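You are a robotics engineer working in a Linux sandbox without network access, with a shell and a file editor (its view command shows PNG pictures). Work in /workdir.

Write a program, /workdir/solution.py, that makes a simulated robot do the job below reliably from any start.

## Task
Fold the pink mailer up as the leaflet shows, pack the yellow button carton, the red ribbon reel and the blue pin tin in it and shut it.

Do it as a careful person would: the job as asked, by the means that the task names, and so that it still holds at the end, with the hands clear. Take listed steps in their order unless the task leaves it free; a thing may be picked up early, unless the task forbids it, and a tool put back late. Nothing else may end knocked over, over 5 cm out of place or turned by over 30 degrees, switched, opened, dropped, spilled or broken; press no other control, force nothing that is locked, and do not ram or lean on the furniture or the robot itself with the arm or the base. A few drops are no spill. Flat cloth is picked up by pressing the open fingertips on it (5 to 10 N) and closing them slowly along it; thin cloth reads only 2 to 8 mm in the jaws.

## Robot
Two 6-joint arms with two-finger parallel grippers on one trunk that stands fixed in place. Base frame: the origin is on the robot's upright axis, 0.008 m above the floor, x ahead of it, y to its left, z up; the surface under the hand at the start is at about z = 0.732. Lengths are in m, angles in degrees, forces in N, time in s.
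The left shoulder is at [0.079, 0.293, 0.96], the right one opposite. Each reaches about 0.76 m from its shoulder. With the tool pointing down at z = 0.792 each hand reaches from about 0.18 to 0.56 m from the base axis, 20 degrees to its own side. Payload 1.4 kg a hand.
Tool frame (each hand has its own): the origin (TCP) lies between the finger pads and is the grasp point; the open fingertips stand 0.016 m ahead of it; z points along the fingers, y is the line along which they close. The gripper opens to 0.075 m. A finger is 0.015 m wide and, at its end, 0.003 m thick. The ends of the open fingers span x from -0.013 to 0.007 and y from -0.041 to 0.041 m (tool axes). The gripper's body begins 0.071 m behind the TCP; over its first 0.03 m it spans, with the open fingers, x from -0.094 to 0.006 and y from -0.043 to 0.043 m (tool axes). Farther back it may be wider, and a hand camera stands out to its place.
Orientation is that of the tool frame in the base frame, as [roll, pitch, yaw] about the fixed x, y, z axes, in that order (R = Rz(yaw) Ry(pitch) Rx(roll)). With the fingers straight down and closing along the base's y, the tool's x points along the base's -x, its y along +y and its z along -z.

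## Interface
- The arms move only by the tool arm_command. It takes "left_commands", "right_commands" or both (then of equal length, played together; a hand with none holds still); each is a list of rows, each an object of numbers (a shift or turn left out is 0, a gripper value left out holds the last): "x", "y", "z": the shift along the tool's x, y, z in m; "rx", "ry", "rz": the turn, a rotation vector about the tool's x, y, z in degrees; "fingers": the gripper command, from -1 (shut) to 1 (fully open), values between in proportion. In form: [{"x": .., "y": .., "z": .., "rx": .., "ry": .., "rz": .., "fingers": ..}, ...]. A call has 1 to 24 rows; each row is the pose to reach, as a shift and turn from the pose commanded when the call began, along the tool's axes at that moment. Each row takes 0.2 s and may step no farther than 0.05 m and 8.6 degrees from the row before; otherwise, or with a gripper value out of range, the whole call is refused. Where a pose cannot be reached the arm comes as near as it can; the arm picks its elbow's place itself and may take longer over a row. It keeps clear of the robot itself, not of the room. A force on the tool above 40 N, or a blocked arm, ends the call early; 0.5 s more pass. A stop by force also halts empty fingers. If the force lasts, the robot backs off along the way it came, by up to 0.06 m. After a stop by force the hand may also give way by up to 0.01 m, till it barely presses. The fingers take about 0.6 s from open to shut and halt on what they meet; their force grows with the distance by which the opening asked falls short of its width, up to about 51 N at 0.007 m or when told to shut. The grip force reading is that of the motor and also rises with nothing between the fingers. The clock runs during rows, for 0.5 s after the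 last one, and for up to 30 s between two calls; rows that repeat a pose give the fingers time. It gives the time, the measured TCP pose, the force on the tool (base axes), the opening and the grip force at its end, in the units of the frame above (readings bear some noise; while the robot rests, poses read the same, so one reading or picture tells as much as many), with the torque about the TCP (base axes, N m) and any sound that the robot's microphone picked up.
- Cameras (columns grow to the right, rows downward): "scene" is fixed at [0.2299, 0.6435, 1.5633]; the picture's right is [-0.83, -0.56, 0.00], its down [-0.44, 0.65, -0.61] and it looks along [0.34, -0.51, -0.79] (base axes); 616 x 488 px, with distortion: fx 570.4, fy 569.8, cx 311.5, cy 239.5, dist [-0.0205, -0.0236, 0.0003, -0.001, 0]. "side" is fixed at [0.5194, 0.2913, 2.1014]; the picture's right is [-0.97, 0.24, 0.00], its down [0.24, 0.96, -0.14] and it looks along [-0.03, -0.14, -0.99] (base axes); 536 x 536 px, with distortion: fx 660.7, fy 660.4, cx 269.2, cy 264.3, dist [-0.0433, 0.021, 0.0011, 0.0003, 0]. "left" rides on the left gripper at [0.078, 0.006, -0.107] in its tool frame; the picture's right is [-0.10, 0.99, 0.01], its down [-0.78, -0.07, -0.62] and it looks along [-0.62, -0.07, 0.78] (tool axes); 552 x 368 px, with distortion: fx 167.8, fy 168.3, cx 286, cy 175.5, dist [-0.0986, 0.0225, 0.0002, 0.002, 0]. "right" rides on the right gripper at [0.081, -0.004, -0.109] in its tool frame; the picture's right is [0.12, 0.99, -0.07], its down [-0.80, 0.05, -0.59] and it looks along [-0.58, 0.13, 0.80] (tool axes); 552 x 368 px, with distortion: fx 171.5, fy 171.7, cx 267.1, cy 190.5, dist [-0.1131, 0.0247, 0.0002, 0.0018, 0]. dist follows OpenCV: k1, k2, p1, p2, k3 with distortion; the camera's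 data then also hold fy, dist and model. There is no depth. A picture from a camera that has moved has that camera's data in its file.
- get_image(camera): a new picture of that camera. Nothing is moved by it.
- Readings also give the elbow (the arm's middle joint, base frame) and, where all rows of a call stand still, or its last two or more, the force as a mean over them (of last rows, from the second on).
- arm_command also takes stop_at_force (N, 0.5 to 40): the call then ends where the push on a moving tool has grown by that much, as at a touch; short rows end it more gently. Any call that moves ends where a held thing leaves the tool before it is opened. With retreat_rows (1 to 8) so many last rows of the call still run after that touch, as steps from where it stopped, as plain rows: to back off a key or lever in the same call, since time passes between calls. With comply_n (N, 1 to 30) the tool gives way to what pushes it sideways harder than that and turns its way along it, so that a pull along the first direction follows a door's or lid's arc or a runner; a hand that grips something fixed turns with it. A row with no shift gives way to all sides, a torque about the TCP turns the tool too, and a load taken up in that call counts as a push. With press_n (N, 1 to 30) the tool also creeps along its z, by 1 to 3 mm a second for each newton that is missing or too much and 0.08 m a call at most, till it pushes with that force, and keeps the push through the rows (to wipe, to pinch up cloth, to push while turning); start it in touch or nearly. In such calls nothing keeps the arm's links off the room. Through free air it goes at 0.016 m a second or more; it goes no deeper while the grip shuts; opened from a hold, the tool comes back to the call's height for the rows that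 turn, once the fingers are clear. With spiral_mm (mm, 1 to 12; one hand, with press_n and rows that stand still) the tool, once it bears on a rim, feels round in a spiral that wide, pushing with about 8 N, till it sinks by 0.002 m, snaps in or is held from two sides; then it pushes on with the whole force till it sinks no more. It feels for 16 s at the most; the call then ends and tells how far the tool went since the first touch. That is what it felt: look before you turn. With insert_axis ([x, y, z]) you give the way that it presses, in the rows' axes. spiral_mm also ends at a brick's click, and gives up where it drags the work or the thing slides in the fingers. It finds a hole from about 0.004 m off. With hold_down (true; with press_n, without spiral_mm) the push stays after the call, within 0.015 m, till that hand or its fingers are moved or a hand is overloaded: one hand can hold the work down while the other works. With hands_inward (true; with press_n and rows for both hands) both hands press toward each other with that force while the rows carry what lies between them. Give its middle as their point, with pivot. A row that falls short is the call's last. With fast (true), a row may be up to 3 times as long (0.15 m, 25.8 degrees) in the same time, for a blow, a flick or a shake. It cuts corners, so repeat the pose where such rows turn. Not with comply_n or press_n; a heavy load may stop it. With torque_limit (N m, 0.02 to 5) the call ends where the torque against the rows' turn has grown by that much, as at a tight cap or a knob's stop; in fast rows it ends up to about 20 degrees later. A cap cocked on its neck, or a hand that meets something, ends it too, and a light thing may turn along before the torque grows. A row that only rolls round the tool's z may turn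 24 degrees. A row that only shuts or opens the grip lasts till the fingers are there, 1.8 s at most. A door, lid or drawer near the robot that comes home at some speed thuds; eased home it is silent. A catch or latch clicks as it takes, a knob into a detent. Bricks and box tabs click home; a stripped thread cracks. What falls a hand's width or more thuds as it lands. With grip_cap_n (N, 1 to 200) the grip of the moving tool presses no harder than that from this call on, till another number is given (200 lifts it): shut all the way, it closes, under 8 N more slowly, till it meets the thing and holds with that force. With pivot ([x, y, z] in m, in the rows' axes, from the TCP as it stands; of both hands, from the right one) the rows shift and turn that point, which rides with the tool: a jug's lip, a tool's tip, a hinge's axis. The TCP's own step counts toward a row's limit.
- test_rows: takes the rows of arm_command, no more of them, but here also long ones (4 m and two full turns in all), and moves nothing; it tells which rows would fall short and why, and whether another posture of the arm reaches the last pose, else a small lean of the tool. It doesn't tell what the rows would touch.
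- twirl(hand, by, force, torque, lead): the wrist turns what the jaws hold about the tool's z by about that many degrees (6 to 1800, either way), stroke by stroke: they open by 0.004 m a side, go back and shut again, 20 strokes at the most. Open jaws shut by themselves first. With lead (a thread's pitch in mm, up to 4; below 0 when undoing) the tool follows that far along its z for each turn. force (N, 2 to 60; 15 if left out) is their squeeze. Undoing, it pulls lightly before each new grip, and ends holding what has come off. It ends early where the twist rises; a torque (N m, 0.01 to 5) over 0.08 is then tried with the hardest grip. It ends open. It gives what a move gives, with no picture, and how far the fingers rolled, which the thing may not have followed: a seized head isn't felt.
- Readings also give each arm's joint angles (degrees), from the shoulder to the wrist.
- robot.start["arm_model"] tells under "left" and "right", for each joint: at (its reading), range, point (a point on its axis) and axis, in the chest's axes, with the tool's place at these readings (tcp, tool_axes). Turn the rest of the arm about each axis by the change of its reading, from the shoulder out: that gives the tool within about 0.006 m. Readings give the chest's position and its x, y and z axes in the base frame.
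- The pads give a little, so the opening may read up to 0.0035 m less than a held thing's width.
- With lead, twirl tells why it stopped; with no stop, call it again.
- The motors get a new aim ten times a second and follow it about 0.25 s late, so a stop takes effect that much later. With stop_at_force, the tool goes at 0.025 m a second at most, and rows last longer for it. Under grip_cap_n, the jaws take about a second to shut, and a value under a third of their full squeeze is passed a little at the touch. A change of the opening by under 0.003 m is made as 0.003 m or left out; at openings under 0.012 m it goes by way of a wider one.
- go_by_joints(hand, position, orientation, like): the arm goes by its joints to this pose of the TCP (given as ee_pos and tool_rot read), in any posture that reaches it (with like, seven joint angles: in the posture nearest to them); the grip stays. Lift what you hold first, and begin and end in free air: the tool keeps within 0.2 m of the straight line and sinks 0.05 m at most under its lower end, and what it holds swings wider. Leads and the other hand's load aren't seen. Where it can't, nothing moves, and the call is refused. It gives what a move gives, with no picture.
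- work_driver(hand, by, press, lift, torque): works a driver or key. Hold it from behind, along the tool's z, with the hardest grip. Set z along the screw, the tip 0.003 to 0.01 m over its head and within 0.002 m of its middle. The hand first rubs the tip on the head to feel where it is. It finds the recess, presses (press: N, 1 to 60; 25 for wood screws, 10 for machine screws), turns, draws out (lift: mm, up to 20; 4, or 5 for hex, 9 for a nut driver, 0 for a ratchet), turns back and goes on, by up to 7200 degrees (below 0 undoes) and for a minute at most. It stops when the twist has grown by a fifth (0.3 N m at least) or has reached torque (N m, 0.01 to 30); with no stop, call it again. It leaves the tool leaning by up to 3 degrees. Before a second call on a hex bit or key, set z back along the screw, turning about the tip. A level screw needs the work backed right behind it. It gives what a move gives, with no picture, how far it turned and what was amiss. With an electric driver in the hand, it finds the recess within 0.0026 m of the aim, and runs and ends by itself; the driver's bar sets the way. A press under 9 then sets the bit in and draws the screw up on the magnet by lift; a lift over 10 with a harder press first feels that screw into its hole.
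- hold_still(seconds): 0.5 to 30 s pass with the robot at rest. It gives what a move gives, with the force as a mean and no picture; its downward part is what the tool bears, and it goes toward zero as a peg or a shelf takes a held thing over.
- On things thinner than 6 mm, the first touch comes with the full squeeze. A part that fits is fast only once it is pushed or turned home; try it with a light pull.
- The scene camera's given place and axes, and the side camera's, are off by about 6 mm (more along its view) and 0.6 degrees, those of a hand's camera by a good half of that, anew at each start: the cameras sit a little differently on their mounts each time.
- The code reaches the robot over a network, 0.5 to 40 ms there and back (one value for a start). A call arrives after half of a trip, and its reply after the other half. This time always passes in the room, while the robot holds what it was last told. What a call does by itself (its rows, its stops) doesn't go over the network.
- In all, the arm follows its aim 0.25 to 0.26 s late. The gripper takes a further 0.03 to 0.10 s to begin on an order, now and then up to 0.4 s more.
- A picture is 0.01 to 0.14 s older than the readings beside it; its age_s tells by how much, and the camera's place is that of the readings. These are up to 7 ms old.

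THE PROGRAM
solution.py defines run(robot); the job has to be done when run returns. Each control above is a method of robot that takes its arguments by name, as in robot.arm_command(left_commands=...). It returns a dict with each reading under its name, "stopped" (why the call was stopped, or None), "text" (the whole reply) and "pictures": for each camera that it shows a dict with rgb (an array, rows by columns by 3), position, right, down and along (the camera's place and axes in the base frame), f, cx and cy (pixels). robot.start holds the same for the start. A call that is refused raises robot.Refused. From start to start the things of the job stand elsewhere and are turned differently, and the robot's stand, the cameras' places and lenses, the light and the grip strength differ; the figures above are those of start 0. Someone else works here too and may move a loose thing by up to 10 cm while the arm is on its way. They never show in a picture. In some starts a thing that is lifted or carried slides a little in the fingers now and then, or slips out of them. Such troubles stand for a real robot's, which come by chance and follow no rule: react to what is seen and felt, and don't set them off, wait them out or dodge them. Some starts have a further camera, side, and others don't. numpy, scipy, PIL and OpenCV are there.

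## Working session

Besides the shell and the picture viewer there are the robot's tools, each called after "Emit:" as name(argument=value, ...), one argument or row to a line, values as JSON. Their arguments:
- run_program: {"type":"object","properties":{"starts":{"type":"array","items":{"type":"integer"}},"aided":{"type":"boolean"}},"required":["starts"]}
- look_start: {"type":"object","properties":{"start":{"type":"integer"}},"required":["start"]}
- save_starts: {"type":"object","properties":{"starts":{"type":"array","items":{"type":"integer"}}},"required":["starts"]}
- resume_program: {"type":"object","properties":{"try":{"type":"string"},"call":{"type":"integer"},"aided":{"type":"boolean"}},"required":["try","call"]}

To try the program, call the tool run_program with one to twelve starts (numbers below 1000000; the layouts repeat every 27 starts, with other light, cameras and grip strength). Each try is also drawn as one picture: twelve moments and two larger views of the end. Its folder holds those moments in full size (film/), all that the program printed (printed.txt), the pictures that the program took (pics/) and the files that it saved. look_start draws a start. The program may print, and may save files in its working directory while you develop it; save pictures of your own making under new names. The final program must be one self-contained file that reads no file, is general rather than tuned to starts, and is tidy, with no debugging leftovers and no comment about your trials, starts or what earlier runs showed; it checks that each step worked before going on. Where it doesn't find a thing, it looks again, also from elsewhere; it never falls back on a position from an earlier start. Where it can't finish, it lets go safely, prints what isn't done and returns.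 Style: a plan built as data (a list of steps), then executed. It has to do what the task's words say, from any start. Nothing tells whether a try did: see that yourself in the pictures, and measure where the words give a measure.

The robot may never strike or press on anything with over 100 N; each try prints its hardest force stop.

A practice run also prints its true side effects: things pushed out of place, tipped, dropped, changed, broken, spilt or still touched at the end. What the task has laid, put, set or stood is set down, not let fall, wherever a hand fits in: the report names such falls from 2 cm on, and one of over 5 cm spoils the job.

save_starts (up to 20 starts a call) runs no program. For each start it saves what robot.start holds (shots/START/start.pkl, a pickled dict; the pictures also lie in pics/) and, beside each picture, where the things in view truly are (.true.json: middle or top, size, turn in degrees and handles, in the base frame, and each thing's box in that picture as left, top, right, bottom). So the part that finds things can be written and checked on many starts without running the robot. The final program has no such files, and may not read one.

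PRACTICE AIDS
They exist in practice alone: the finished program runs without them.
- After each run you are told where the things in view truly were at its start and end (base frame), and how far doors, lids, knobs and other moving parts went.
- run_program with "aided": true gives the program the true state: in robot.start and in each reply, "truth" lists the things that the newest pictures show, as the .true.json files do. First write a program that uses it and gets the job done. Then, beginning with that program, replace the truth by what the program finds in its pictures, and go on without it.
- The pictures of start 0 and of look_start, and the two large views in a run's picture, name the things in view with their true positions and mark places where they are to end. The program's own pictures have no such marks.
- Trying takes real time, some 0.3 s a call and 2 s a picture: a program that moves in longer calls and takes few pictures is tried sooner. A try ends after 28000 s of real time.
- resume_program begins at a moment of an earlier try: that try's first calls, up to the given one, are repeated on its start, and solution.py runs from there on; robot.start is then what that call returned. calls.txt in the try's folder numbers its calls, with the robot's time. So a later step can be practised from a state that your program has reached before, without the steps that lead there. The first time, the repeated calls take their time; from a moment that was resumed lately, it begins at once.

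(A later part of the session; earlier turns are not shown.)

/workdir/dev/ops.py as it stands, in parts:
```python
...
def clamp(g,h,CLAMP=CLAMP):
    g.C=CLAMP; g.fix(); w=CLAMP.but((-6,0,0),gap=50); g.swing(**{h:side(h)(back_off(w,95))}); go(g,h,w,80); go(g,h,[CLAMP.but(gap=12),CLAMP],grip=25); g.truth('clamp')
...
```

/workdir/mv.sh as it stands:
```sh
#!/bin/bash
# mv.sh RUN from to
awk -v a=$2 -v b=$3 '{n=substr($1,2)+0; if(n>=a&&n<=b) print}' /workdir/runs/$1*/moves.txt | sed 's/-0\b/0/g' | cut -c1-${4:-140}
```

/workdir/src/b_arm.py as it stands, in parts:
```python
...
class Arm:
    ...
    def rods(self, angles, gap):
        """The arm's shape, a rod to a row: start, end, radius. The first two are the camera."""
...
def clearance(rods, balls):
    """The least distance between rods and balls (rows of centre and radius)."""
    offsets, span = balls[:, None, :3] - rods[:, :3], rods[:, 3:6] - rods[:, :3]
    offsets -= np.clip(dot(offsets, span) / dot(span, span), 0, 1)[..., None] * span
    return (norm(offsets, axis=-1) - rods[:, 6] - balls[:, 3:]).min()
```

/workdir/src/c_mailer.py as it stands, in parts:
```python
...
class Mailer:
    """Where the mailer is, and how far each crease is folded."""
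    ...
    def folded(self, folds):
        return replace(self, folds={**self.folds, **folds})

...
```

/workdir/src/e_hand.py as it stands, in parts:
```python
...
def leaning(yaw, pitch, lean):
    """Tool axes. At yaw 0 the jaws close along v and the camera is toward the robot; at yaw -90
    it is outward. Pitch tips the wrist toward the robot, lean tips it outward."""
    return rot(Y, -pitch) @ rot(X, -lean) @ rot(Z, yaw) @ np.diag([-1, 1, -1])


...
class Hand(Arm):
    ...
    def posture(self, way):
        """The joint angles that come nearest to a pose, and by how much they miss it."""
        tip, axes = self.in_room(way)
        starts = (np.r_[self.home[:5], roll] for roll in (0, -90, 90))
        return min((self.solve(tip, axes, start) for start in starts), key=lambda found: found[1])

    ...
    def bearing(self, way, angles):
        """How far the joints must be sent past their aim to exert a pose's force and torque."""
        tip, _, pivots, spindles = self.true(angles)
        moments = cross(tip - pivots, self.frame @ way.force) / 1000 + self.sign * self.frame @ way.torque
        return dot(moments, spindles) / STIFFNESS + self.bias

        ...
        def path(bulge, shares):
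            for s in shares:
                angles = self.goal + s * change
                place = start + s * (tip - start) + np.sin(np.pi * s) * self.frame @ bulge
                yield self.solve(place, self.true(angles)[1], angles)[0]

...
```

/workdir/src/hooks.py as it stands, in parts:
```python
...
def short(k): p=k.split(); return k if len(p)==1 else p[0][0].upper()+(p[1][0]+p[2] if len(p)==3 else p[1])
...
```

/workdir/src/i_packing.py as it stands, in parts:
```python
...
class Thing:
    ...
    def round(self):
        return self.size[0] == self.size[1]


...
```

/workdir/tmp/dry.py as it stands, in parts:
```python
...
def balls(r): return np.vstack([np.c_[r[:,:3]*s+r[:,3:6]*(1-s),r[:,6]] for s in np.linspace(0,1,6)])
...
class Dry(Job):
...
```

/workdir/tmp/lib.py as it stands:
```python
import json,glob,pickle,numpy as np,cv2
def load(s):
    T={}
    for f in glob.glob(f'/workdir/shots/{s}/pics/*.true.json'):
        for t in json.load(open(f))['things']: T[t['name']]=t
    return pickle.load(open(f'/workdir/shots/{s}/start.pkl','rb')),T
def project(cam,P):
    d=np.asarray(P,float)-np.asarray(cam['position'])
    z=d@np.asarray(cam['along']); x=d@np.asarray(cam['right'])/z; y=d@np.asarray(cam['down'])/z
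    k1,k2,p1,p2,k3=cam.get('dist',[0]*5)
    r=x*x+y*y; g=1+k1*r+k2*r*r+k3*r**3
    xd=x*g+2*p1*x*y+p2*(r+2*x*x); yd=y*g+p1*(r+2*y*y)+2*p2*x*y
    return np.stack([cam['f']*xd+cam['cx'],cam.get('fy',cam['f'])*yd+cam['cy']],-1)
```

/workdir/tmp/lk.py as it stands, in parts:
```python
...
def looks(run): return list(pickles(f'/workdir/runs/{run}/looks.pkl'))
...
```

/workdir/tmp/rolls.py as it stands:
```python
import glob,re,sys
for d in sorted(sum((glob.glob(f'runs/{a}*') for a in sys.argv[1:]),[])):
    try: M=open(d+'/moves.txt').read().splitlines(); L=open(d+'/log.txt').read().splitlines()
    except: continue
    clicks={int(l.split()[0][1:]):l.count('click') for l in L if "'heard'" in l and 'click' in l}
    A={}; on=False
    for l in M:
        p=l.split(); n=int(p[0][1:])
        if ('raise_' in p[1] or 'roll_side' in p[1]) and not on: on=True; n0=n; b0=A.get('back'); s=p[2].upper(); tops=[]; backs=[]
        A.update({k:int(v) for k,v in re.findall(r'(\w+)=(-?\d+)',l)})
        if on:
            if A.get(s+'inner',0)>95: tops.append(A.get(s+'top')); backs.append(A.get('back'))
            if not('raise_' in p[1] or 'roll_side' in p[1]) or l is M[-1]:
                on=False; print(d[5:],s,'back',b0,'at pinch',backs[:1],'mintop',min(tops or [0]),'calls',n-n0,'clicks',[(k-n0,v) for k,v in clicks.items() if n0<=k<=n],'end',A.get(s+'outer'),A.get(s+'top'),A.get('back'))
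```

View /workdir/runs/109_start8/film.png

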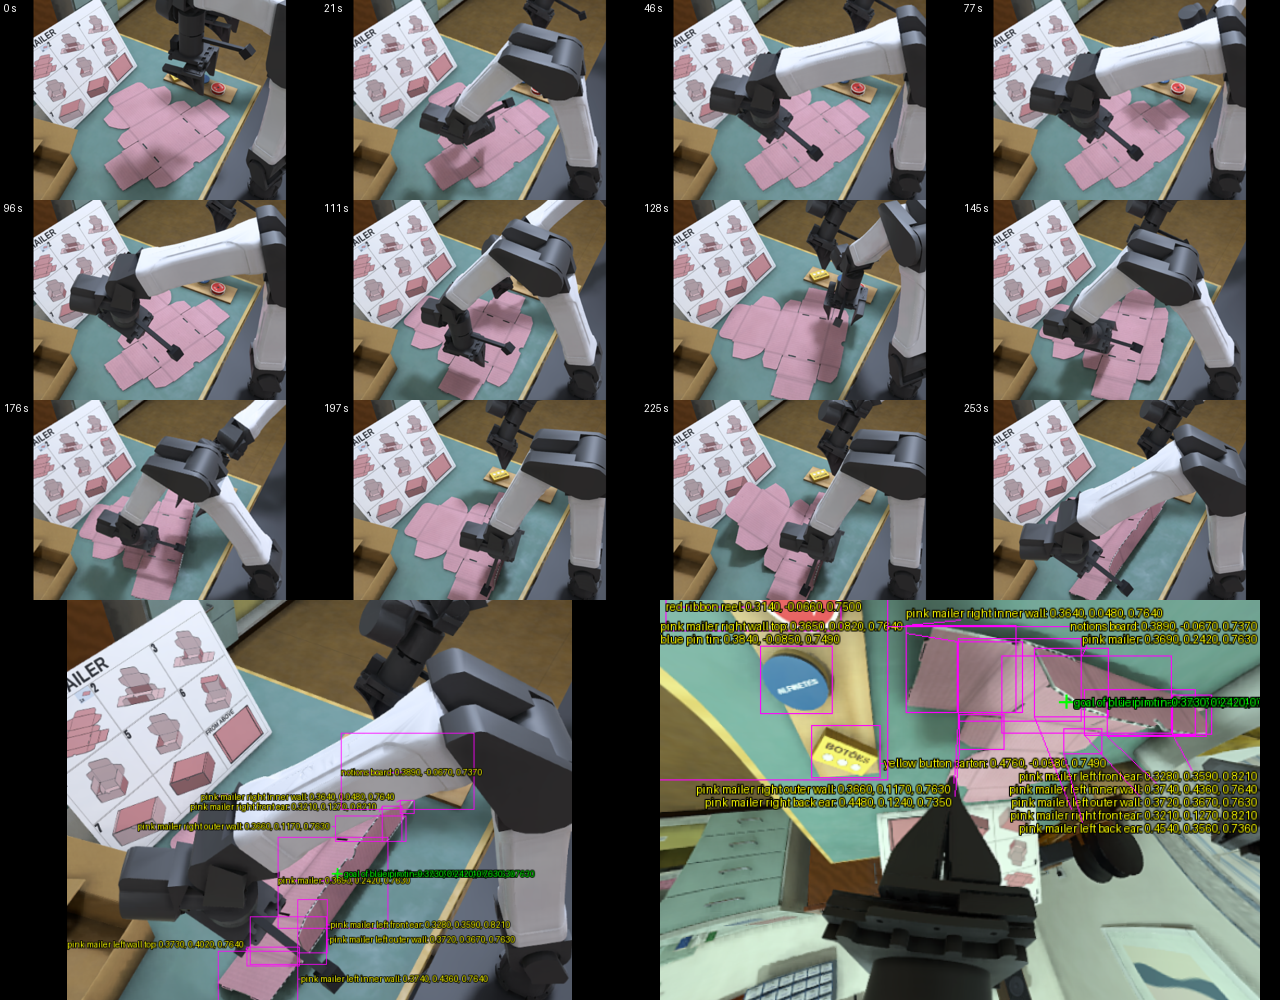

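```bash
cd /workdir && ./mv.sh 109_start8 205 240; echo; ./mv.sh 109_start9 215 262; cat tmp/dry.py; cat tmp/lk.py
```

```text
#207 lift_back:104 l 22,35,131 e-4,0,-2 f2,1,2 g2 c38,0,54,0 back=67 front=41
#209 lift_back:106 l -34,35,92 e-2,0,-1 f0,1,2 g2 c11,0,34,0 back=34 front=64
#210 lift_back:107 r 90,109,77 e2,-1,3 f0,0,0 g0 c11,0,34,0 
#211 lift_back:107 r -2,192,127 e-2,2,-3 f1,-1,0 g0 c11,0,34,0 
#212 lift_back:108 l -56,35,44 e0,0,-1 f0,1,1 g2 c2,-1,10,-1 back=31 front=82
#213 lift_back:109 l -59,37,22 e0,2,-2 f0,-1,-10 g2 c1,-1,0,-1 front=89
#214 lift_back:109 l -60,36,22 e-1,1,-2 f0,0,-9 g2 c1,-1,0,-1 
#219 make_room:43 l -63,35,26 e-4,0,1 f0,1,-2 g2 c-3,1,1,-1 
#224 hold:17 l -55,100,94 e1,1,0 f0,-1,1 g32 c-11,14,28,-2 front=75
#225 hold:17 l 0,191,129 e0,1,-1 f0,-1,1 g0 c-7,20,28,-4 
#230 - l -30,223,213 e0,0,-1 f0,-1,1 g0 c-7,20,28,-4 
#231 - l -1,189,130 e-1,-1,0 f0,1,0 g0 c-7,20,28,-4 
#232 - r -26,220,216 e4,-1,3 f-1,-1,0 g0 c-7,20,28,-4 
#233 - r -2,192,128 e-2,2,-2 f0,0,0 g0 c-7,20,28,-4 
#234 hold:20 r -13,173,53 e-3,2,-2 f1,0,0 g0 c-7,20,28,-4 
#239 - l -32,224,215 e-1,1,1 f1,-1,-1 g0 c-7,20,28,-4 
#240 - l -2,190,130 e-2,0,0 f0,0,0 g0 c-7,20,28,-4 

#215 lift_back:104 l 22,35,131 e-3,0,-3 f2,1,2 g2 c37,2,55,0 back=67 front=41
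#217 lift_back:106 l -32,35,93 e1,0,0 f0,0,0 g2 c12,2,36,0 back=36 front=63
#218 lift_back:107 r 92,110,77 e4,2,2 f0,-1,0 g0 c11,1,36,0 
#219 lift_back:107 r 1,190,130 e1,0,0 f0,0,0 g0 c11,1,36,0 
#220 lift_back:108 l -53,35,44 e3,0,0 f0,0,0 g2 c4,1,10,0 back=30 front=82
#221 lift_back:109 l -57,36,24 e2,1,0 f0,0,-12 g2 c3,2,0,0 front=89
#222 lift_back:109 l -57,36,23 e2,1,-1 f0,1,-12 g2 c3,2,0,0 
#227 make_room:43 l -55,35,27 e4,0,2 f0,-1,-3 g2 c4,1,2,0 
#232 hold:17 l -61,100,96 e4,2,2 f0,-1,-1 g32 c-1,0,0,0 front=78
#233 hold:17 l 2,191,130 e2,1,0 f0,0,0 g0 c-1,0,0,0 
#238 hold:20 r -11,173,53 e-1,2,-3 f0,0,0 g0 c0,0,0,0 
#243 hold:22 r -5,138,11 e-3,1,-2 f0,0,0 g0 c0,0,0,0 
#244 hold:23 r -2,131,-2 e-2,3,-3 f0,0,-20 g0 c0,1,0,0 
#245 hold:23 r -3,132,-3 e-3,4,-4 f0,0,-21 g0 c0,1,0,0 
#254 fold_back:124 l 219,95,125 e2,-3,-1 f1,1,0 g0 c0,1,0,0 
#256 fold_back:125 l 63,60,177 e1,2,1 f-1,-1,0 g0 c1,1,3,0 back=86 lid=8
#257 fold_back:128 l 8,51,67 e-11,1,-3 f-1,-1,-1 g0 c1,1,0,0 back=129
#258 fold_back:129 l 21,29,43 e-5,-1,-2 f-2,1,-1 g0 c1,1,0,0 back=135 lid=2
#259 fold_back:130 l 17,30,39 e-1,0,3 f-3,0,-6 g0 c1,1,0,0 back=139 Lbear=-4 Rbear=-5
#261 fold_back:132 l 132,193,176 e-1,3,1 f1,-1,0 g0 c0,1,0,0 back=83 Lbear=-12 Rbear=0
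#262 fold_back:134 l -1,189,129 e-1,-1,-1 f0,1,1 g0 c0,1,0,0 
import sys,time,pickle,traceback; sys.path[:0]=['/workdir/src','/workdir/tmp']
from lib import load
from z_plan import *
st,T=load(7)
W={}; FOOT=[]
def note(k,v,lim):
    if v<lim:
        fr=[f for f in traceback.extract_stack() if '/src/' in f.filename and f.filename.split('/')[-1][0] in 'ghij']; k+=f'@{fr[-1].lineno}' if fr else ''
        W[k]=min(W.get(k,999),round(v))
def balls(r): return np.vstack([np.c_[r[:,:3]*s+r[:,3:6]*(1-s),r[:,6]] for s in np.linspace(0,1,6)])
def reach(s,tip,axes,q):
    q,m=s.solve(tip,axes,q); p,R,_,_=s.true(q); lim=''.join(str(j+1) for j in range(6) if abs(q[j]-s.limits[:,j]).min()<6.1)
    note(f'{s.side[0]}J{lim}',-norm(turn(R@axes.T)),-8); note('MISS',-m,-7); return q
Hand.reach=reach
class Dry(Job):
    def play(s,tracks,grip=None):
        for h,tr in tracks.items():
            B=balls(h.other.rods(h.other.goal,h.other.gap)); L=s.mailer.balls(); L=L[L[:,2]>815]
            for k,(q,g,l) in list(enumerate(tr))[::-2]:
                r=h.rods(q,g); rc=h.rods(q+l,g); note(h.side[0]+'T',clearance(rc,TRUNK),15); note('arms',clearance(r,B),8); note('armsC',clearance(rc,B),8); len(L) and [note(h.side[0]+'Lid'+n,clearance(x,L),3) for n,x in (('Cam',r[:2]),('Body',r[2:7]),('Arm',r[-4:]))]; note(h.side[0]+'Z',(np.minimum(r[:6,2],r[:6,5])-r[:6,6]).min()-740,5)
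                b=balls(r); b[:,:3]=(b[:,:3]-s.frame.origin)@rot(Z,s.frame.yaw); FOOT.append(b)
            h.rows(tr); h.readings=h.goal; h.width=max(h.gap,2.4)
    def look(s,*a,**k): s.frame=s.mailer; return []
    def wait(s,t): pass
class R: start=st
def dry(x,y,yaw,steps,folds={},feet=None):
    j=Dry(R); j.mailer=j.frame=Mailer(np.array([x,y,740.]),yaw).folded(folds); out=[]
    for h in j.hands.values(): h.errors['tilt']*=0; h.park()
    for i in steps:
        W.clear(); FOOT.clear(); s=PLAN[i]
        if s.action in (make_room,pack): continue
        try: attempt(j,s)
        except Trouble as e: W[str(e)]=0
        if s.action is lift_front: j.expect({'front':17})
        if W: out.append(f'{i}:'+','.join(f'{k}{v:+}' for k,v in W.items()))
        if feet is not None: feet[i]=np.vstack(FOOT)
    return ' '.join(out)
if __name__=='__main__':
    from multiprocessing import Pool
    a,b=map(int,sys.argv[1:3]); P=list(eval(sys.argv[3])); F={} if a<12 else {k:90 for k in BLANK.names[1:] if k not in('lid','tuck','left wing','right wing')}
    print({i:PLAN[i].action.__name__ for i in range(a,b)})
    def f(p): return dry(*p,range(a,b),F)
    if len(sys.argv)>4:
        feet={}; dry(*P[0],range(a,b),F,feet); ims=[]
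        for i,B in feet.items():
            im=np.zeros((220,260,3),np.uint8); px=lambda u,v:(int(130-v/3),int(125-u/3))
            for top,c in((130,(90,60,0)),(82,(0,140,255)),(30,(0,0,255))):
                for u,v,w,r in B[B[:,2]-B[:,3]<top]: cv2.circle(im,px(u,v),int(r/3+.5),c,-1)
            for p in BLANK.point[BLANK.cut]: cv2.circle(im,px(*p[:2]),0,(255,255,255))
            lo=B[B[:,2]-B[:,3]<82]; k=(lo[:,1]+lo[:,3]).argmax(); l2=B[B[:,2]-B[:,3]<30]
            cv2.putText(im,f'{i} {PLAN[i].action.__name__} v{lo[k,1]+lo[k,3]:.0f}@{lo[k,0]:.0f} {(l2[:,1]-l2[:,3]).min() if len(l2) else 0:.0f}',(2,12),0,.42,(0,255,255)); ims.append(im)
        ims+=[0*im]*(-len(ims)%5); cv2.imwrite('tmp/a.png',np.vstack([np.hstack(ims[i:i+5]) for i in range(0,len(ims),5)]))
    else:
        for p,r in zip(P,Pool(2).map(f,P)): print(p,r)
"""offline looks: L=looks(run); views(run,d); draw"""
import sys,pickle,glob,time; sys.path[:0]=['/workdir/src','/workdir/tmp']
from hooks import *
def looks(run): return list(pickles(f'/workdir/runs/{run}/looks.pkl'))
_F={}
def files(run):
    if run not in _F: _F[run]=sorted((f for f in glob.glob(f'/workdir/runs/{run}/pics/*.png') if not f.split('/')[-1].startswith('000_')),key=lambda f:int(f.split('/')[-1].split('_')[0]))
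    if 'resumed' in open(f'/workdir/runs/{run}/log.txt').readline(): return _F[run][1:]
    return _F[run]
def views(run,d):
    V=[]
    for v in d['views']:
        f=files(run)[v['picture']['n']]; p=dict(v['picture'],rgb=cv2.imread(f)[...,::-1]); V.append(View(p,v['pose'],v['slack'],v['rods'],v['cast'])); V[-1].name=f.split('_')[-1][:-4]
    return V
def draw(view,m,size=460,zoom=2):
    im=cv2.resize(view.picture['rgb'][...,::-1],None,fx=zoom,fy=zoom,interpolation=cv2.INTER_CUBIC); e=Edges(view,m); o,c=e.search(2)
    for q,s,k in zip(e.pixel,e.outline,c): cv2.circle(im,(int(q[0]*zoom+1),int(q[1]*zoom+1)),1,((255,0,0) if s else (0,160,0)) if k>.3 else (0,255,255),-1)
    x,y=np.clip(view.project(m.origin+30*Z)*zoom-size/2,0,np.array(im.shape[1::-1])-size).astype(int)
    return im[y:y+size,x:x+size]
if __name__=='__main__':
    run=sys.argv[1]; L=looks(run); ims=[]
    for n in sys.argv[2:]:
        d=min(L,key=lambda d:abs(d['n']-int(n))); ims.append(np.hstack([draw(v,d['true'] or d['after'],400,1.5) for v in views(run,d)]))
    cv2.imwrite('/workdir/tmp/a.png',np.vstack(ims))
```

```bash
cd /workdir && grep -E '^#(3[0-9][0-9]|4[0-9][0-9]) ' runs/109_start15/log.txt | cut -c1-150; ./mv.sh 109_start15 308 314; ./mv.sh 109_start15 408 440; echo; ./mv.sh 109_start18 325 350
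```

```text
#309 332s   look q0.80 -0.7,-1.1,-0.5 Lbear -0/-14
#309 332s [7] fold_back left ok 375,210,7 front=78 back=84 Lbear=-14 lid=3
#312 339s EXTRA {'the left forearm leant on something, up to 6 N': ''}
#332 360s [8] fold_ear left back ok 374,210,7 back=74 Lbear=84
#350 384s [9] fold_ear left front ok 374,211,7 front=72 Lfear=84
#392 423s [10] fold_ear right back ok 375,211,7 Rbear=85
#412 449s [11] fold_ear right front ok 377,213,7 Rfear=87
#431 465s   look q0.86 -0.5,0.4,-0.5 front 98/90 Lfear 84/5
#436 468s   look q0.65 -1.7,8.8,-0.4 lid -4/3 Lfear -2/5
#436 468s [12] make_room right ok 391,194,11 front=90 Lfear=5
#310 fold_ear:150 l 0,171,79 e0,1,-1 f0,0,0 g0 c1,1,0,1 Lbear=0
#311 fold_ear:151 l 96,132,20 e3,0,6 f-1,0,-2 g0 c1,1,0,1 
#312 fold_ear:152 l 61,132,17 e-4,0,3 f-1,-1,-1 g0 c1,1,0,1 Lbear=7
#313 fold_ear:152 l 55,133,16 e5,2,1 f-1,-1,-2 g0 c1,1,0,1 Lbear=14
#314 fold_ear:152 l 54,132,16 e4,1,1 f-2,-1,-2 g0 c1,1,0,1 
#408 fold_ear:156 r 0,188,132 e0,-2,2 f1,1,-1 g0 c1,1,0,1 
#413 hold:17 l -11,186,74 e2,1,-1 f0,0,0 g0 c0,-1,0,1 
#414 hold:17 l 2,191,131 e2,1,1 f1,0,-1 g0 c0,-1,0,1 
#419 hold:26 l -66,99,94 e-1,-1,0 f0,1,0 g49 c0,1,0,1 
#424 hold:28 l -66,32,25 e-1,-3,1 f1,-1,0 g49 c32,-20,16,10 front=50 Lfear=72
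#425 hold:29 l -55,32,27 e4,-3,3 f0,0,-1 g3 c6,-38,0,1 front=90 Lfear=5
#426 hold:32 l -55,33,25 e4,-2,1 f0,0,-12 g3 c6,-38,0,1 
#427 hold:32 l -55,33,25 e4,-2,1 f0,0,-12 g3 c6,-38,0,1 
#432 make_room:43 l -60,31,27 e-1,-4,2 f1,0,-1 g3 c-2,-40,0,-1 
#437 straighten_back:166 r 145,169,187 e4,-1,10 f2,0,-2 g0 c1,-8,0,1 
#439 straighten_back:167 r 120,171,198 e7,1,11 f0,-1,-2 g0 c4,-6,0,2 back=84
#440 straighten_back:169 r -1,189,129 e-1,-1,-1 f0,0,0 g0 c4,-6,0,2 

#325 fold_ear:151 r -106,137,9 e-18,5,-5 f2,-1,-3 g0 c0,1,1,0 front=13
#326 fold_ear:152 r -62,131,19 e3,-1,5 f-1,-1,-4 g0 c0,1,0,0 front=35 Rfear=-3
#327 fold_ear:152 r -57,132,15 e8,0,1 f-3,0,0 g0 c0,1,0,0 
#328 fold_ear:152 r -65,132,12 e0,0,-2 f3,-1,1 g0 c0,1,0,0 
#329 fold_ear:152 r -44,128,19 e6,-2,4 f0,0,0 g0 c0,1,0,0 
#330 fold_ear:152 r -48,130,16 e2,0,1 f0,-1,-1 g0 c0,1,0,0 
#331 fold_ear:152 r -38,122,17 e-1,-3,1 f0,0,0 g0 c0,1,0,0 
#332 fold_ear:152 r -30,113,17 e-4,-2,0 f0,0,0 g0 c0,1,0,0 
#333 fold_ear:152 r -25,100,18 e-5,-1,0 f0,0,-1 g0 c0,1,0,0 
#334 fold_ear:152 r -25,85,17 e-6,-1,-1 f0,1,0 g0 c0,1,0,0 
#335 fold_ear:152 r -24,85,17 e-5,-1,-1 f0,1,0 g0 c0,1,0,0 
#336 fold_ear:152 r -18,88,16 e1,2,-2 f0,0,0 g0 c0,1,0,0 
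#337 fold_ear:153 r -24,72,17 e-2,0,-1 f0,1,0 g0 c0,1,0,0 
#338 fold_ear:153 r -31,64,16 e-1,3,-2 f0,1,0 g0 c0,1,0,0 
#339 fold_ear:153 r -32,61,17 e-2,0,-1 f0,1,0 g0 c0,1,0,0 back=70
#340 fold_ear:153 r -40,53,18 e-3,-2,0 f1,1,0 g0 c0,1,0,0 
#341 fold_ear:153 r -40,58,14 e-3,2,-4 f0,1,1 g0 c0,1,0,0 
#342 fold_ear:153 r -39,57,15 e-2,2,-3 f0,1,1 g0 c0,1,0,0 
#343 fold_ear:153 r -36,55,18 e1,0,0 f0,2,1 g0 c0,1,0,0 
#345 fold_ear:155 r -25,161,58 e0,0,0 f0,0,0 g0 c0,1,0,0 
#346 fold_ear:156 r 0,189,128 e0,-1,-2 f0,1,1 g0 c0,1,0,0 
```

```bash
cd /workdir && python3 tmp/rolls.py 109 2>&1 | cut -c1-150; ./mv.sh 109_start14 428 446;  ./mv.sh 109_start21 406 420; OMP_NUM_THREADS=1 python3 tmp/dry.py 12 15 "[(377,213,7),(411,112,-3),(385,100,4)]"
```

```text
109_start13 R back 85 at pinch [85] mintop 70 calls 41 clicks [(29, 2)] end 90 90 88
109_start13 L back 88 at pinch [88] mintop 72 calls 38 clicks [(26, 2)] end 88 92 88
109_start14 R back 85 at pinch [85] mintop 72 calls 38 clicks [(37, 2)] end 88 81 85
109_start14 R back 91 at pinch [91] mintop 82 calls 25 clicks [] end 88 94 91
109_start15 R back 84 at pinch [] mintop 0 calls 61 clicks [] end 0 0 84
109_start15 R back 84 at pinch [] mintop 0 calls 56 clicks [] end 3 2 84
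109_start19 R back 83 at pinch [83] mintop 65 calls 46 clicks [(34, 2)] end 90 81 87
109_start19 L back 87 at pinch [87] mintop 73 calls 45 clicks [(33, 2)] end 90 82 87
109_start2 R back 85 at pinch [82] mintop 69 calls 42 clicks [(30, 2)] end 90 85 87
109_start2 L back 87 at pinch [87] mintop 71 calls 44 clicks [(32, 2)] end 89 88 87
109_start21 R back 85 at pinch [85] mintop 71 calls 37 clicks [(36, 2)] end 88 80 85
109_start23 R back 84 at pinch [84] mintop 71 calls 47 clicks [(35, 2)] end 88 80 87
109_start23 L back 87 at pinch [87] mintop 72 calls 42 clicks [(30, 2)] end 88 87 87
109_start26 R back 84 at pinch [84] mintop 71 calls 51 clicks [(39, 2)] end 90 85 88
109_start26 L back 88 at pinch [88] mintop 70 calls 42 clicks [(30, 2)] end 89 89 88
109_start5 R back 84 at pinch [84] mintop 72 calls 51 clicks [(39, 2)] end 90 84 88
109_start5 L back 88 at pinch [88] mintop 71 calls 41 clicks [(29, 2)] end 89 86 88
109_start9 R back 83 at pinch [83] mintop 70 calls 43 clicks [(31, 2)] end 90 88 87
109_start9 L back 87 at pinch [87] mintop 70 calls 41 clicks [(29, 2)] end 88 93 87
#428 roll_side:230 r -8,78,36 e3,1,2 f0,0,-4 g36 c2,1,0,1 Rinner=37
#429 roll_side:230 r -8,79,30 e4,-2,0 f-1,1,-3 g28 c2,1,0,1 Rinner=51
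#430 roll_side:231 r -8,83,30 e1,-6,-2 f-1,1,2 g19 c2,1,0,1 Rinner=66 Rtop=96
#431 roll_side:233 r -8,83,30 e1,-6,-2 f-1,1,2 g19 c2,1,0,1 
#432 roll_side:235 r -7,84,32 e2,-3,0 f0,-1,1 g14 c2,1,0,1 Rinner=92 Rtop=78
#433 roll_side:236 r -9,86,31 e0,-3,-1 f-1,0,1 g14 c1,0,0,1 Rinner=96 Rtop=75
#434 roll_side:238 r -13,88,27 e-4,-2,-5 f-1,1,-11 g13 c1,0,0,1 
#435 roll_side:238 r -13,87,28 e-4,-4,-4 f-2,3,-11 g13 c1,0,0,1 Rinner=100 Rtop=72
#436 roll_side:238 r -13,88,28 e-4,-3,-4 f-2,3,-12 g14 c1,0,0,1 Rbear=92 Rfear=93
#437 roll_side:238 r -12,92,28 e-3,1,-4 f-2,4,-11 g12 c1,0,0,1 Rfear=90 Rinner=108
#438 roll_side:238 r -11,93,29 e-2,0,-3 f-3,4,-11 g14 c1,0,0,1 Rinner=101 Rtop=79
#439 roll_side:238 r -13,93,28 e0,0,0 f0,0,0 g15 c1,0,0,1 Rtop=81
#440 - r -14,94,27 e0,0,0 f0,0,0 g15 c1,0,0,0 
#441 - r -24,163,69 e-24,-27,-61 f19,21,16 g22 c5,-76,56,-2 back=88 Lfear=24 Ltop=1 Rbear=90 Rinner=97 Rtop=82
#444 - l -57,102,93 e3,2,0 f-1,0,-1 g34 c-6,-10,0,1 Lfear=43
#445 - l -1,192,130 e-1,2,0 f1,-1,-1 g0 c-6,-10,0,1 
#406 roll_side:231 r -10,84,34 e-1,-5,2 f1,1,-1 g18 c1,1,0,1 Rinner=70 Rtop=93
#407 roll_side:233 r -11,84,34 e-2,-5,2 f1,1,-1 g18 c1,1,0,1 
#408 roll_side:235 r -9,85,35 e0,-2,3 f1,-3,-1 g14 c2,1,0,1 Rinner=93 Rtop=77
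#409 roll_side:236 r -10,85,36 e-1,-4,4 f0,-1,-2 g13 c2,1,0,1 Rinner=96 Rtop=74
#410 roll_side:238 r -14,86,33 e-5,-3,1 f0,1,-13 g13 c2,1,0,1 
#411 roll_side:238 r -14,87,32 e-5,-3,0 f-1,2,-13 g14 c2,1,0,1 
#412 roll_side:238 r -14,87,32 e-5,-4,0 f-2,3,-13 g14 c2,1,0,1 Rbear=92 Rfear=93
#413 roll_side:238 r -14,90,33 e-5,-2,1 f-2,4,-13 g15 c2,1,0,1 Rinner=102 Rtop=71
#414 roll_side:238 r -13,93,33 e-4,0,1 f-2,5,-13 g13 c2,1,0,1 Rfear=90 Rtop=76
#415 roll_side:238 r -13,94,33 e0,0,0 f0,0,0 g14 c2,1,0,1 Rtop=80
#416 - r -13,95,31 e0,0,0 f0,0,0 g14 c2,1,0,1 
#417 - r -14,169,88 e-14,-21,-42 f17,23,16 g26 c18,-87,73,-4 back=88 Lfear=40 Ltop=1 Rbear=90 Rinner=97 Rtop=82
#419 - l -73,111,79 e-14,10,-13 f-2,7,3 g33 c15,-115,108,5 Lfear=26 Louter=-9 Ltop=-1
#420 - l -13,200,119 e-13,10,-11 f-1,8,1 g0 c15,-114,108,6 lid=-1
{12: 'make_room', 13: 'roll_side', 14: 'lock_side'}
(377, 213, 7) 13:armsC@238+4,armsC@243+6,armsC@246-3
(411, 112, -3) 13:armsC@238-2,armsC@243+1,armsC@246-6
(385, 100, 4) 13:armsC@238+1,armsC@243+3,armsC@246+3
```

```bash
cd /workdir && grep -h 'out of reach' runs/*/log.txt | grep EXTRA | cut -c1-420 | sed -E 's/^#[0-9]+ [0-9]+s EXTRA//' | sort | uniq | awk 'NR%2==0' | head -12; grep -h 'out of reach' -r runs/*/printed.txt 2>/dev/null | cut -c1-400 | head -5; grep -n -i 'reach' NOTES* notes* 2>/dev/null | head
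```

```text
 {'left hand out of reach, approached as far as the arm can': "row 1 (row 1: the arm would meet the robot's body; short by 0.007 m and 1.0 degrees)"}
 {'left hand out of reach, approached as far as the arm can': "row 1 (row 1: the arm would meet the robot's body; short by 0.016 m and 6.0 degrees)"}
 {'left hand out of reach, approached as far as the arm can': "row 1 (row 1: the arm would meet the robot's body; short by 0.044 m and 10.0 degrees)", 'stopped in row 2 (left hand)': 'the force on the tool passed its limit at 49 N (the readings are from after the stop); the commanded pose is now the measured one'}
 {'left hand out of reach, approached as far as the arm can': "row 1 (row 1: the arm would meet the robot's body; short by 0.045 m and 10.0 degrees)"}
 {'left hand out of reach, approached as far as the arm can': "row 2 (row 2: the arm would meet the robot's body; short by 0.006 m and 0.0 degrees)"}
 {'left hand out of reach, approached as far as the arm can': "row 3 (row 3: the arm would meet the robot's body; short by 0.003 m and 1.0 degrees)", 'stopped in row 4 (left hand)': 'the arm was blocked (hand on something outside); the commanded pose is now the measured one'}
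 {'left hand out of reach, approached as far as the arm can': "row 3 (row 3: the arm would meet the robot's body; short by 0.009 m and 1.0 degrees)"}
 {'left hand out of reach, approached as far as the arm can': "row 3 (row 3: the arm would meet the robot's body; short by 0.011 m and 2.0 degrees)"}
 {'left hand out of reach, approached as far as the arm can': "row 3 (row 3: the arm would meet the robot's body; short by 0.015 m and 4.0 degrees)"}
 {'left hand out of reach, approached as far as the arm can': "row 3 (row 3: the arm would meet the robot's body; short by 0.02 m and 5.0 degrees)"}
 {'left hand out of reach, approached as far as the arm can': "row 3 (row 3: the arm would meet the robot's body; short by 0.023 m and 5.0 degrees)"}
 {'left hand out of reach, approached as far as the arm can': 'row 1 (row 1: the arm would meet the other arm; short by 0.013 m and 2.0 degrees)'}
    if (not r and 'stop_at_force' not in kw) or any('out of reach' in k for k in s.last): s.truth('ABORT'); raise RuntimeError('abort')
    if (not r and 'stop_at_force' not in kw) or any('out of reach' in k for k in s.last): s.truth('ABORT'); raise RuntimeError('abort')
    if (not r and 'stop_at_force' not in kw) or any('out of reach' in k for k in s.last): s.truth('ABORT'); raise RuntimeError('abort')
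    if (not r and 'stop_at_force' not in kw) or any('out of reach' in k for k in s.last): s.truth('ABORT'); raise RuntimeError('abort')
    if (not r and 'stop_at_force' not in kw) or any('out of reach' in k for k in s.last): s.truth('ABORT'); raise RuntimeError('abort')
```

```bash
cd /workdir && cat > solution.py <<'EOF'
def run(robot):
    def show(tag,o):
        print(tag,[round(x,3) for x in o.get('right_ee_pos',[])],o.get('right_tool_rot'),{k:v for k,v in o.items() if k not in robot.start and 'allow a turn' not in k and 'mean' not in k})
    show('start',robot.start)
    rows=[{'x':.03*k} for k in range(1,10)]
    t=robot.test_rows(right_commands=rows); print({k:v for k,v in t.items() if k!='pictures'})
    t=robot.test_rows(right_commands=rows[:1],left_commands=rows[:1]); print({k:v for k,v in t.items() if k!='pictures'})
    show('in',robot.arm_command(right_commands=rows))
    show('out',robot.arm_command(right_commands=[{'x':-.03*k} for k in range(1,4)]))
    show('out',robot.arm_command(right_commands=[{'x':-.03*k} for k in range(1,3)]))
    rows=[{'y':.03*k} for k in range(1,9)]
    t=robot.test_rows(right_commands=rows); print({k:v for k,v in t.items() if k!='pictures'})
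    show('arm',robot.arm_command(right_commands=rows))
    show('back',robot.arm_command(right_commands=[{'y':-.03*k} for k in range(1,4)]))
    rows=[{'y':.03*k} for k in (1,2,3,4,5,4,3,2,1,0)]
    show('there and back',robot.arm_command(right_commands=rows))
EOF
```

```text
(no output)
```

Emit:
run_program(
  starts=[0],
  aided=true,
)

```text
start 0: the program ran to its end; ended at 9 s after 9 calls; force stops 0; side effects: none; picture: runs/110_start0/film.png
truly, at the start (base frame, m): pink mailer middle [0.378, 0.192, 0.734], turned -102.0 degrees; yellow button carton middle [0.511, -0.102, 0.75], turned 46.0 degrees; pink mailer inside top [0.382, 0.191, 0.735], turned -102.0 degrees; red ribbon reel middle [0.351, -0.118, 0.749], turned 149.0 degrees; blue pin tin middle [0.424, -0.13, 0.749], turned 121.0 degrees; pink mailer front wall middle [0.29, 0.21, 0.734], turned to 0.0 degrees (shut 90.0, open 0.0); pink mailer right outer wall middle [0.352, 0.069, 0.734], turned to -0.0 degrees (shut 90.0, open 0.0); pink mailer back wall middle [0.467, 0.173, 0.734], turned to -0.0 degrees (shut 90.0, open 0.0); pink mailer right front ear middle [0.267, 0.096, 0.734], turned to -0.0 degrees (shut 90.0, open 0.0); pink mailer right wall top middle [0.345, 0.035, 0.734], turned to 0.0 degrees (shut 90.0, open 0.0); pink mailer right back ear middle [0.441, 0.06, 0.734], turned to 0.0 degrees (shut 90.0, open 0.0); pink mailer left outer wall middle [0.404, 0.314, 0.734], turned to -0.0 degrees (shut 90.0, open 0.0); pink mailer right inner wall middle [0.338, 0.002, 0.734], turned to 0.0 degrees (shut 90.0, open 0.0); pink mailer left front ear middle [0.315, 0.324, 0.734], turned to -0.0 degrees (shut 90.0, open 0.0); notions board middle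 [0.429, -0.112, 0.737], turned -83.0 degrees; pink mailer left back ear middle [0.489, 0.287, 0.734], turned to 0.0 degrees (shut 90.0, open 0.0)
truly, at the end (base frame, m): pink mailer middle [0.378, 0.192, 0.734], turned -102.0 degrees; yellow button carton middle [0.511, -0.102, 0.75], turned 46.0 degrees; pink mailer inside top [0.382, 0.191, 0.735], turned -102.0 degrees; red ribbon reel middle [0.351, -0.118, 0.749], turned 149.0 degrees; blue pin tin middle [0.424, -0.13, 0.749], turned 121.0 degrees; pink mailer front wall middle [0.29, 0.21, 0.734], turned to 0.0 degrees (shut 90.0, open 0.0); pink mailer right outer wall middle [0.352, 0.069, 0.734], turned to -0.0 degrees (shut 90.0, open 0.0); pink mailer back wall middle [0.467, 0.173, 0.734], turned to -0.0 degrees (shut 90.0, open 0.0); pink mailer right front ear middle [0.267, 0.096, 0.734], turned to -0.0 degrees (shut 90.0, open 0.0); pink mailer right wall top middle [0.345, 0.035, 0.734], turned to 0.0 degrees (shut 90.0, open 0.0); pink mailer right back ear middle [0.441, 0.06, 0.734], turned to 0.0 degrees (shut 90.0, open 0.0); pink mailer left outer wall middle [0.404, 0.314, 0.734], turned to -0.0 degrees (shut 90.0, open 0.0); pink mailer left front ear middle [0.315, 0.324, 0.734], turned to -0.0 degrees (shut 90.0, open 0.0); pink mailer left back ear middle [0.489, 0.287, 0.734], turned to 0.0 degrees (shut 90.0, open 0.0); pink mailer right inner wall middle [0.338, 0.002, 0.734], turned to 0.0 degrees (shut 90.0, open 0.0); pink mailer left wall top middle [0.411, 0.348, 0.734], turned to 0.0 degrees (shut 90.0, open 0.0)
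truly, parts that move: pink mailer front wall turns from 90 (shut) to 0 (open) degrees: 0 at the start, 0 to 0 on the way, 0 at the end; pink mailer right outer wall turns from 90 (shut) to 0 (open) degrees: -0 at the start, -0 to -0 on the way, -0 at the end; pink mailer back wall turns from 90 (shut) to 0 (open) degrees: -0 at the start, -0 to -0 on the way, -0 at the end; pink mailer right front ear turns from 90 (shut) to 0 (open) degrees: -0 at the start, -0 to -0 on the way, -0 at the end; pink mailer right wall top turns from 90 (shut) to 0 (open) degrees: 0 at the start, 0 to 0 on the way, 0 at the end; pink mailer right back ear turns from 90 (shut) to 0 (open) degrees: 0 at the start, 0 to 0 on the way, 0 at the end; pink mailer left outer wall turns from 90 (shut) to 0 (open) degrees: -0 at the start, -0 to -0 on the way, -0 at the end; pink mailer right inner wall turns from 90 (shut) to 0 (open) degrees: 0 at the start, 0 to 0 on the way, 0 at the end
uter wall', 'centre': [0.352, 0.069, 0.734], 'moves': 'turns', 'axis': [-0.98, 0.2, 0.0], 'pivot': [0.359, 0.1, 0.734], 'now': -0.0, 'shut_open': [90.0, 0.0]}, {'name': 'pink mailer back wall', 'centre': [0.467, 0.173, 0.734], 'moves': 'turns', 'axis': [-0.2, -0.98, 0.0], 'pivot': [0.436, 0.18, 0.734], 'now': -0.0, 'shut_open': [90.0, 0.0]}, {'name': 'pink mailer right front ear', 'centre': [0.267, 0.096, 0.734], 'handles': [[0.266, 0.075, 0.734]], 'moves': 'turns', 'axis': [-0.98, 0.2, 0.0], 'pivot': [0.27, 0.122, 0.734], 'now': -0.0, 'shut_open': [90.0, 0.0]}, {'name': 'pink mailer right wall top', 'centre': [0.345, 0.035, 0.734], 'moves': 'turns', 'axis': [-0.98, 0.2, 0.0], 'pivot': [0.346, 0.039, 0.734], 'now': 0.0, 'shut_open': [90.0, 0.0]}, {'name': 'pink mailer right back ear', 'centre': [0.441, 0.06, 0.734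], 'handles': [[0.433, 0.04, 0.734]], 'moves': 'turns', 'axis': [-0.98, 0.2, 0.0], 'pivot': [0.449, 0.085, 0.734], 'now': 0.0, 'shut_open': [90.0, 0.0]}, {'name': 'pink mailer left outer wall', 'centre': [0.404, 0.314, 0.734], 'moves': 'turns', 'axis': [0.98, -0.2, 0.0], 'pivot': [0.397, 0.283, 0.734], 'now': -0.0, 'shut_open': [90.0, 0.0]}, {'name': 'pink mailer left front ear', 'centre': [0.315, 0.324, 0.734], 'handles': [[0.323, 0.343, 0.734]], 'moves': 'turns', 'axis': [0.98, -0.2, 0.0], 'pivot': [0.307, 0.298, 0.734], 'now': -0.0, 'shut_open': [90.0, 0.0]}, {'name': 'pink mailer right inner wall', 'centre': [0.338, 0.002, 0.734], 'handles': [[0.333, -0.021, 0.734]], 'moves': 'turns', 'axis': [-0.98, 0.2, 0.0], 'pivot': [0.345, 0.032, 0.734], 'now': 0.0, 'shut_open': [90.0, 0.0]}, {'name': 'pink mailer left back ear', 'centre': [0.489, 0.287, 0.734], 'handles': [[0.489, 0.308, 0.734]], 'moves': 'turns', 'axis': [0.98, -0.2, 0.0], 'pivot': [0.486, 0.261, 0.734], 'now': 0.0, 'shut_open': [90.0, 0.0]}, {'name': 'pink mailer left wall top', 'centre': [0.411, 0.348, 0.734], 'moves': 'turns', 'axis': [0.98, -0.2, 0.0], 'pivot': [0.41, 0.345, 0.734], 'now': 0.0, 'shut_open': [90.0, 0.0]}]}
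arm [0.192, 0.102, 0.982] [177.7, 0.3, -178.7] {'right hand out of reach, approached as far as the arm can': 'row 8 (row 8: joint 4 at its end (1 is at the shoulder); short by 0.029 m and 0.0 degrees)'}
back [0.183, 0.009, 0.971] [-178.7, -1.5, -180.0] {}
there and back [0.192, 0.106, 0.981] [177.7, 0.4, -179.5] {'right hand out of reach, approached as far as the arm can': 'row 4 (row 4: joint 4 at its end (1 is at the shoulder); short by 0.02 m and 0.0 degrees)'}
```

```bash
cd /workdir && sed -E "s/'truth': .*//" runs/110_start0/printed.txt | cut -c1-620
```

```text
start [0.315, -0.107, 0.973] [179.3, 0.2, -179.1] {}
{'stopped': None, 'text': 'every row is in reach', 'every row is in reach': '', 
{'stopped': None, 'text': 'every row is in reach', 'every row is in reach': '', 
in [0.043, -0.104, 0.973] [178.2, -0.5, -176.7] {}
out [0.129, -0.113, 0.971] [179.6, -0.6, 178.8] {}
out [0.185, -0.112, 0.974] [179.9, -0.8, 179.3] {}
{'stopped': None, 'text': 'right hand would fall short: row 8 (row 8: joint 4 at its end (1 is at the shoulder); short by 0.021 m and 0.0 degrees; no clear posture reaches the last pose from here; it does with the tool turned by [10.0, 11.0, 0.0] degrees about the base axes)', 'right hand would fall short': 'row 8 (row 8: joint 4 at its end (1 is at the shoulder); short by 0.021 m and 0.0 degrees; no clear posture reaches the last pose from here; it does with the tool turned by [10.0, 11.0, 0.0] degrees about the base axes)', 
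arm [0.192, 0.102, 0.982] [177.7, 0.3, -178.7] {'right hand out of reach, approached as far as the arm can': 'row 8 (row 8: joint 4 at its end (1 is at the shoulder); short by 0.029 m and 0.0 degrees)'}
back [0.183, 0.009, 0.971] [-178.7, -1.5, -180.0] {}
there and back [0.192, 0.106, 0.981] [177.7, 0.4, -179.5] {'right hand out of reach, approached as far as the arm can': 'row 4 (row 4: joint 4 at its end (1 is at the shoulder); short by 0.02 m and 0.0 degrees)'}
```

```bash
cd /workdir && cat > tmp/arms.py <<'EOF'
from dry import *
def f(p,clamp,u,pitch,lean,tw,yaw=0):
    j=Dry(R); j.mailer=j.frame=Mailer(np.array([*p[:2],740.]),p[2]); l,r=j.hands.values()
    for h in (l,r): h.errors['tilt']*=0
    ql=l.posture(clamp)[0]; ql=ql+l.bearing(clamp.but(force=-12*Z),ql)
    w=Way((u,89.4-.27*lean,32),leaning(yaw,pitch,lean),0,-12*Z,tw*X); q=r.posture(w)[0]; q=q+r.bearing(w,q)
    A,B=r.rods(q,14),l.rods(ql,3); D=np.array([[clearance(a[None],balls(b[None])) for b in B] for a in A]); i,k=np.unravel_index(D.argmin(),D.shape)
    lid=j.mailer.folded({'back':88}).balls(); lid=lid[lid[:,2]>810]
    return f'{D.min():.0f}({i},{k}) lid{clearance(r.rods(r.posture(w)[0],14),lid):.0f}'
for p in (382,209,8),(411,112,-3),(385,100,4):
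    print(p)
    for name,c in (('std',CLAMP),('46,28',Way((-59,35,28),leaning(-90,0,46))),('v42,30',Way((-59,42,31),leaning(-90,0,43))),('v45,24,36',Way((-59,45,24),leaning(-90,0,37)))):
        print('  ',name,[f(p,c,*a) for a in ((-9,24,-12,1.68),(-9,24,-15,1.86),(-9,24,-16,2.2),(-4,20,-16,2.2),(-9,30,-16,2.2))])
EOF
PYTHONPATH=tmp python3 tmp/arms.py
```

```text
Traceback (most recent call last):
  File "/workdir/tmp/arms.py", line 1, in <module>
    from dry import *
  File "/workdir/tmp/dry.py", line 2, in <module>
    from lib import load
  File "/workdir/tmp/lib.py", line 1, in <module>
    import json,glob,pickle,numpy as np,cv2
ModuleNotFoundError: No module named 'cv2'
```

```bash
cd /workdir && echo $PYTHONPATH; python3 tmp/arms.py; cat tmp/sub.py
```

```text
(382, 209, 8)
   std ['17(17,3) lid20', '11(17,3) lid21', '10(17,3) lid22', '23(17,3) lid13', '0(17,3) lid29']
   46,28 ['21(17,3) lid20', '15(17,3) lid21', '15(17,3) lid22', '27(17,3) lid13', '6(17,3) lid29']
   v42,30 ['21(17,3) lid20', '16(17,3) lid21', '16(17,3) lid22', '28(17,3) lid13', '8(17,3) lid29']
   v45,24,36 ['15(17,3) lid20', '9(17,3) lid21', '8(17,3) lid22', '21(17,3) lid13', '-3(17,3) lid29']
(411, 112, -3)
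   std ['24(17,3) lid20', '15(17,3) lid19', '12(17,3) lid18', '24(17,3) lid4', '5(17,3) lid29']
   46,28 ['28(17,3) lid20', '18(17,3) lid19', '16(17,3) lid18', '27(17,3) lid4', '10(17,3) lid29']
   v42,30 ['27(17,3) lid20', '18(17,3) lid19', '15(17,3) lid18', '27(17,3) lid4', '9(17,3) lid29']
   v45,24,36 ['22(17,3) lid20', '13(17,3) lid19', '9(17,3) lid18', '22(17,3) lid4', '2(17,3) lid29']
(385, 100, 4)
   std ['39(17,3) lid18', '30(17,3) lid16', '26(17,3) lid16', '37(17,3) lid-3', '18(17,3) lid29']
   46,28 ['42(17,3) lid18', '33(17,3) lid16', '29(17,3) lid16', '40(17,3) lid-3', '22(17,3) lid29']
   v42,30 ['41(17,3) lid18', '31(17,3) lid16', '28(17,3) lid16', '39(17,3) lid-3', '21(17,3) lid29']
   v45,24,36 ['36(17,3) lid18', '27(17,3) lid16', '23(17,3) lid16', '35(17,3) lid-3', '14(17,3) lid29']
def sub(p,*pairs):
    p='/workdir/'+p; s=open(p).read()
    for a,b in pairs:
        assert a in s,(p,a); s=s.replace(a,b)
    open(p,'w').write(s)
def between(p,a,b,new):
    p='/workdir/'+p; s=open(p).read(); i=s.index(a); j=s.index(b,i) if b else len(s); open(p,'w').write(s[:i]+new+s[j:])
```

```bash
cd /workdir && python3 tmp/lk.py 109_start15 423 && python3 - <<'EOF'
import sys; sys.path[:0]=['/workdir/tmp']
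from lk import *
for d in looks('109_start15'):
    if 405<d['n']<432: print(d['n'],{short(k):(round(d['after'].folds[k]),round(v)) for k,v in d['true'].folds.items() if abs(v)>3}, d['after'].origin-d['true'].origin)
EOF
```

```text
412 {'front': (68, 70), 'back': (75, 73), 'lid': (1, 3), 'Lfear': (83, 84), 'Lbear': (84, 84), 'Rfear': (87, 87), 'Rbear': (85, 85)} [0.3 0.6 0. ]
418 {'front': (69, 70), 'back': (75, 73), 'lid': (1, 3), 'Lfear': (83, 84), 'Lbear': (83, 84), 'Rfear': (88, 87), 'Rbear': (85, 85)} [ 0.3 -0.5  0. ]
423 {'front': (69, 70), 'back': (74, 73), 'lid': (2, 3), 'Lfear': (84, 84), 'Lbear': (84, 84), 'Rfear': (88, 87), 'Rbear': (85, 85)} [ 0.2 -0.7  0. ]
431 {'front': (98, 90), 'back': (73, 73), 'lid': (0, 3), 'Lfear': (84, 5), 'Lbear': (84, 84), 'Rfear': (89, 87), 'Rbear': (84, 84)} [-0.5  0.4  0. ]
```

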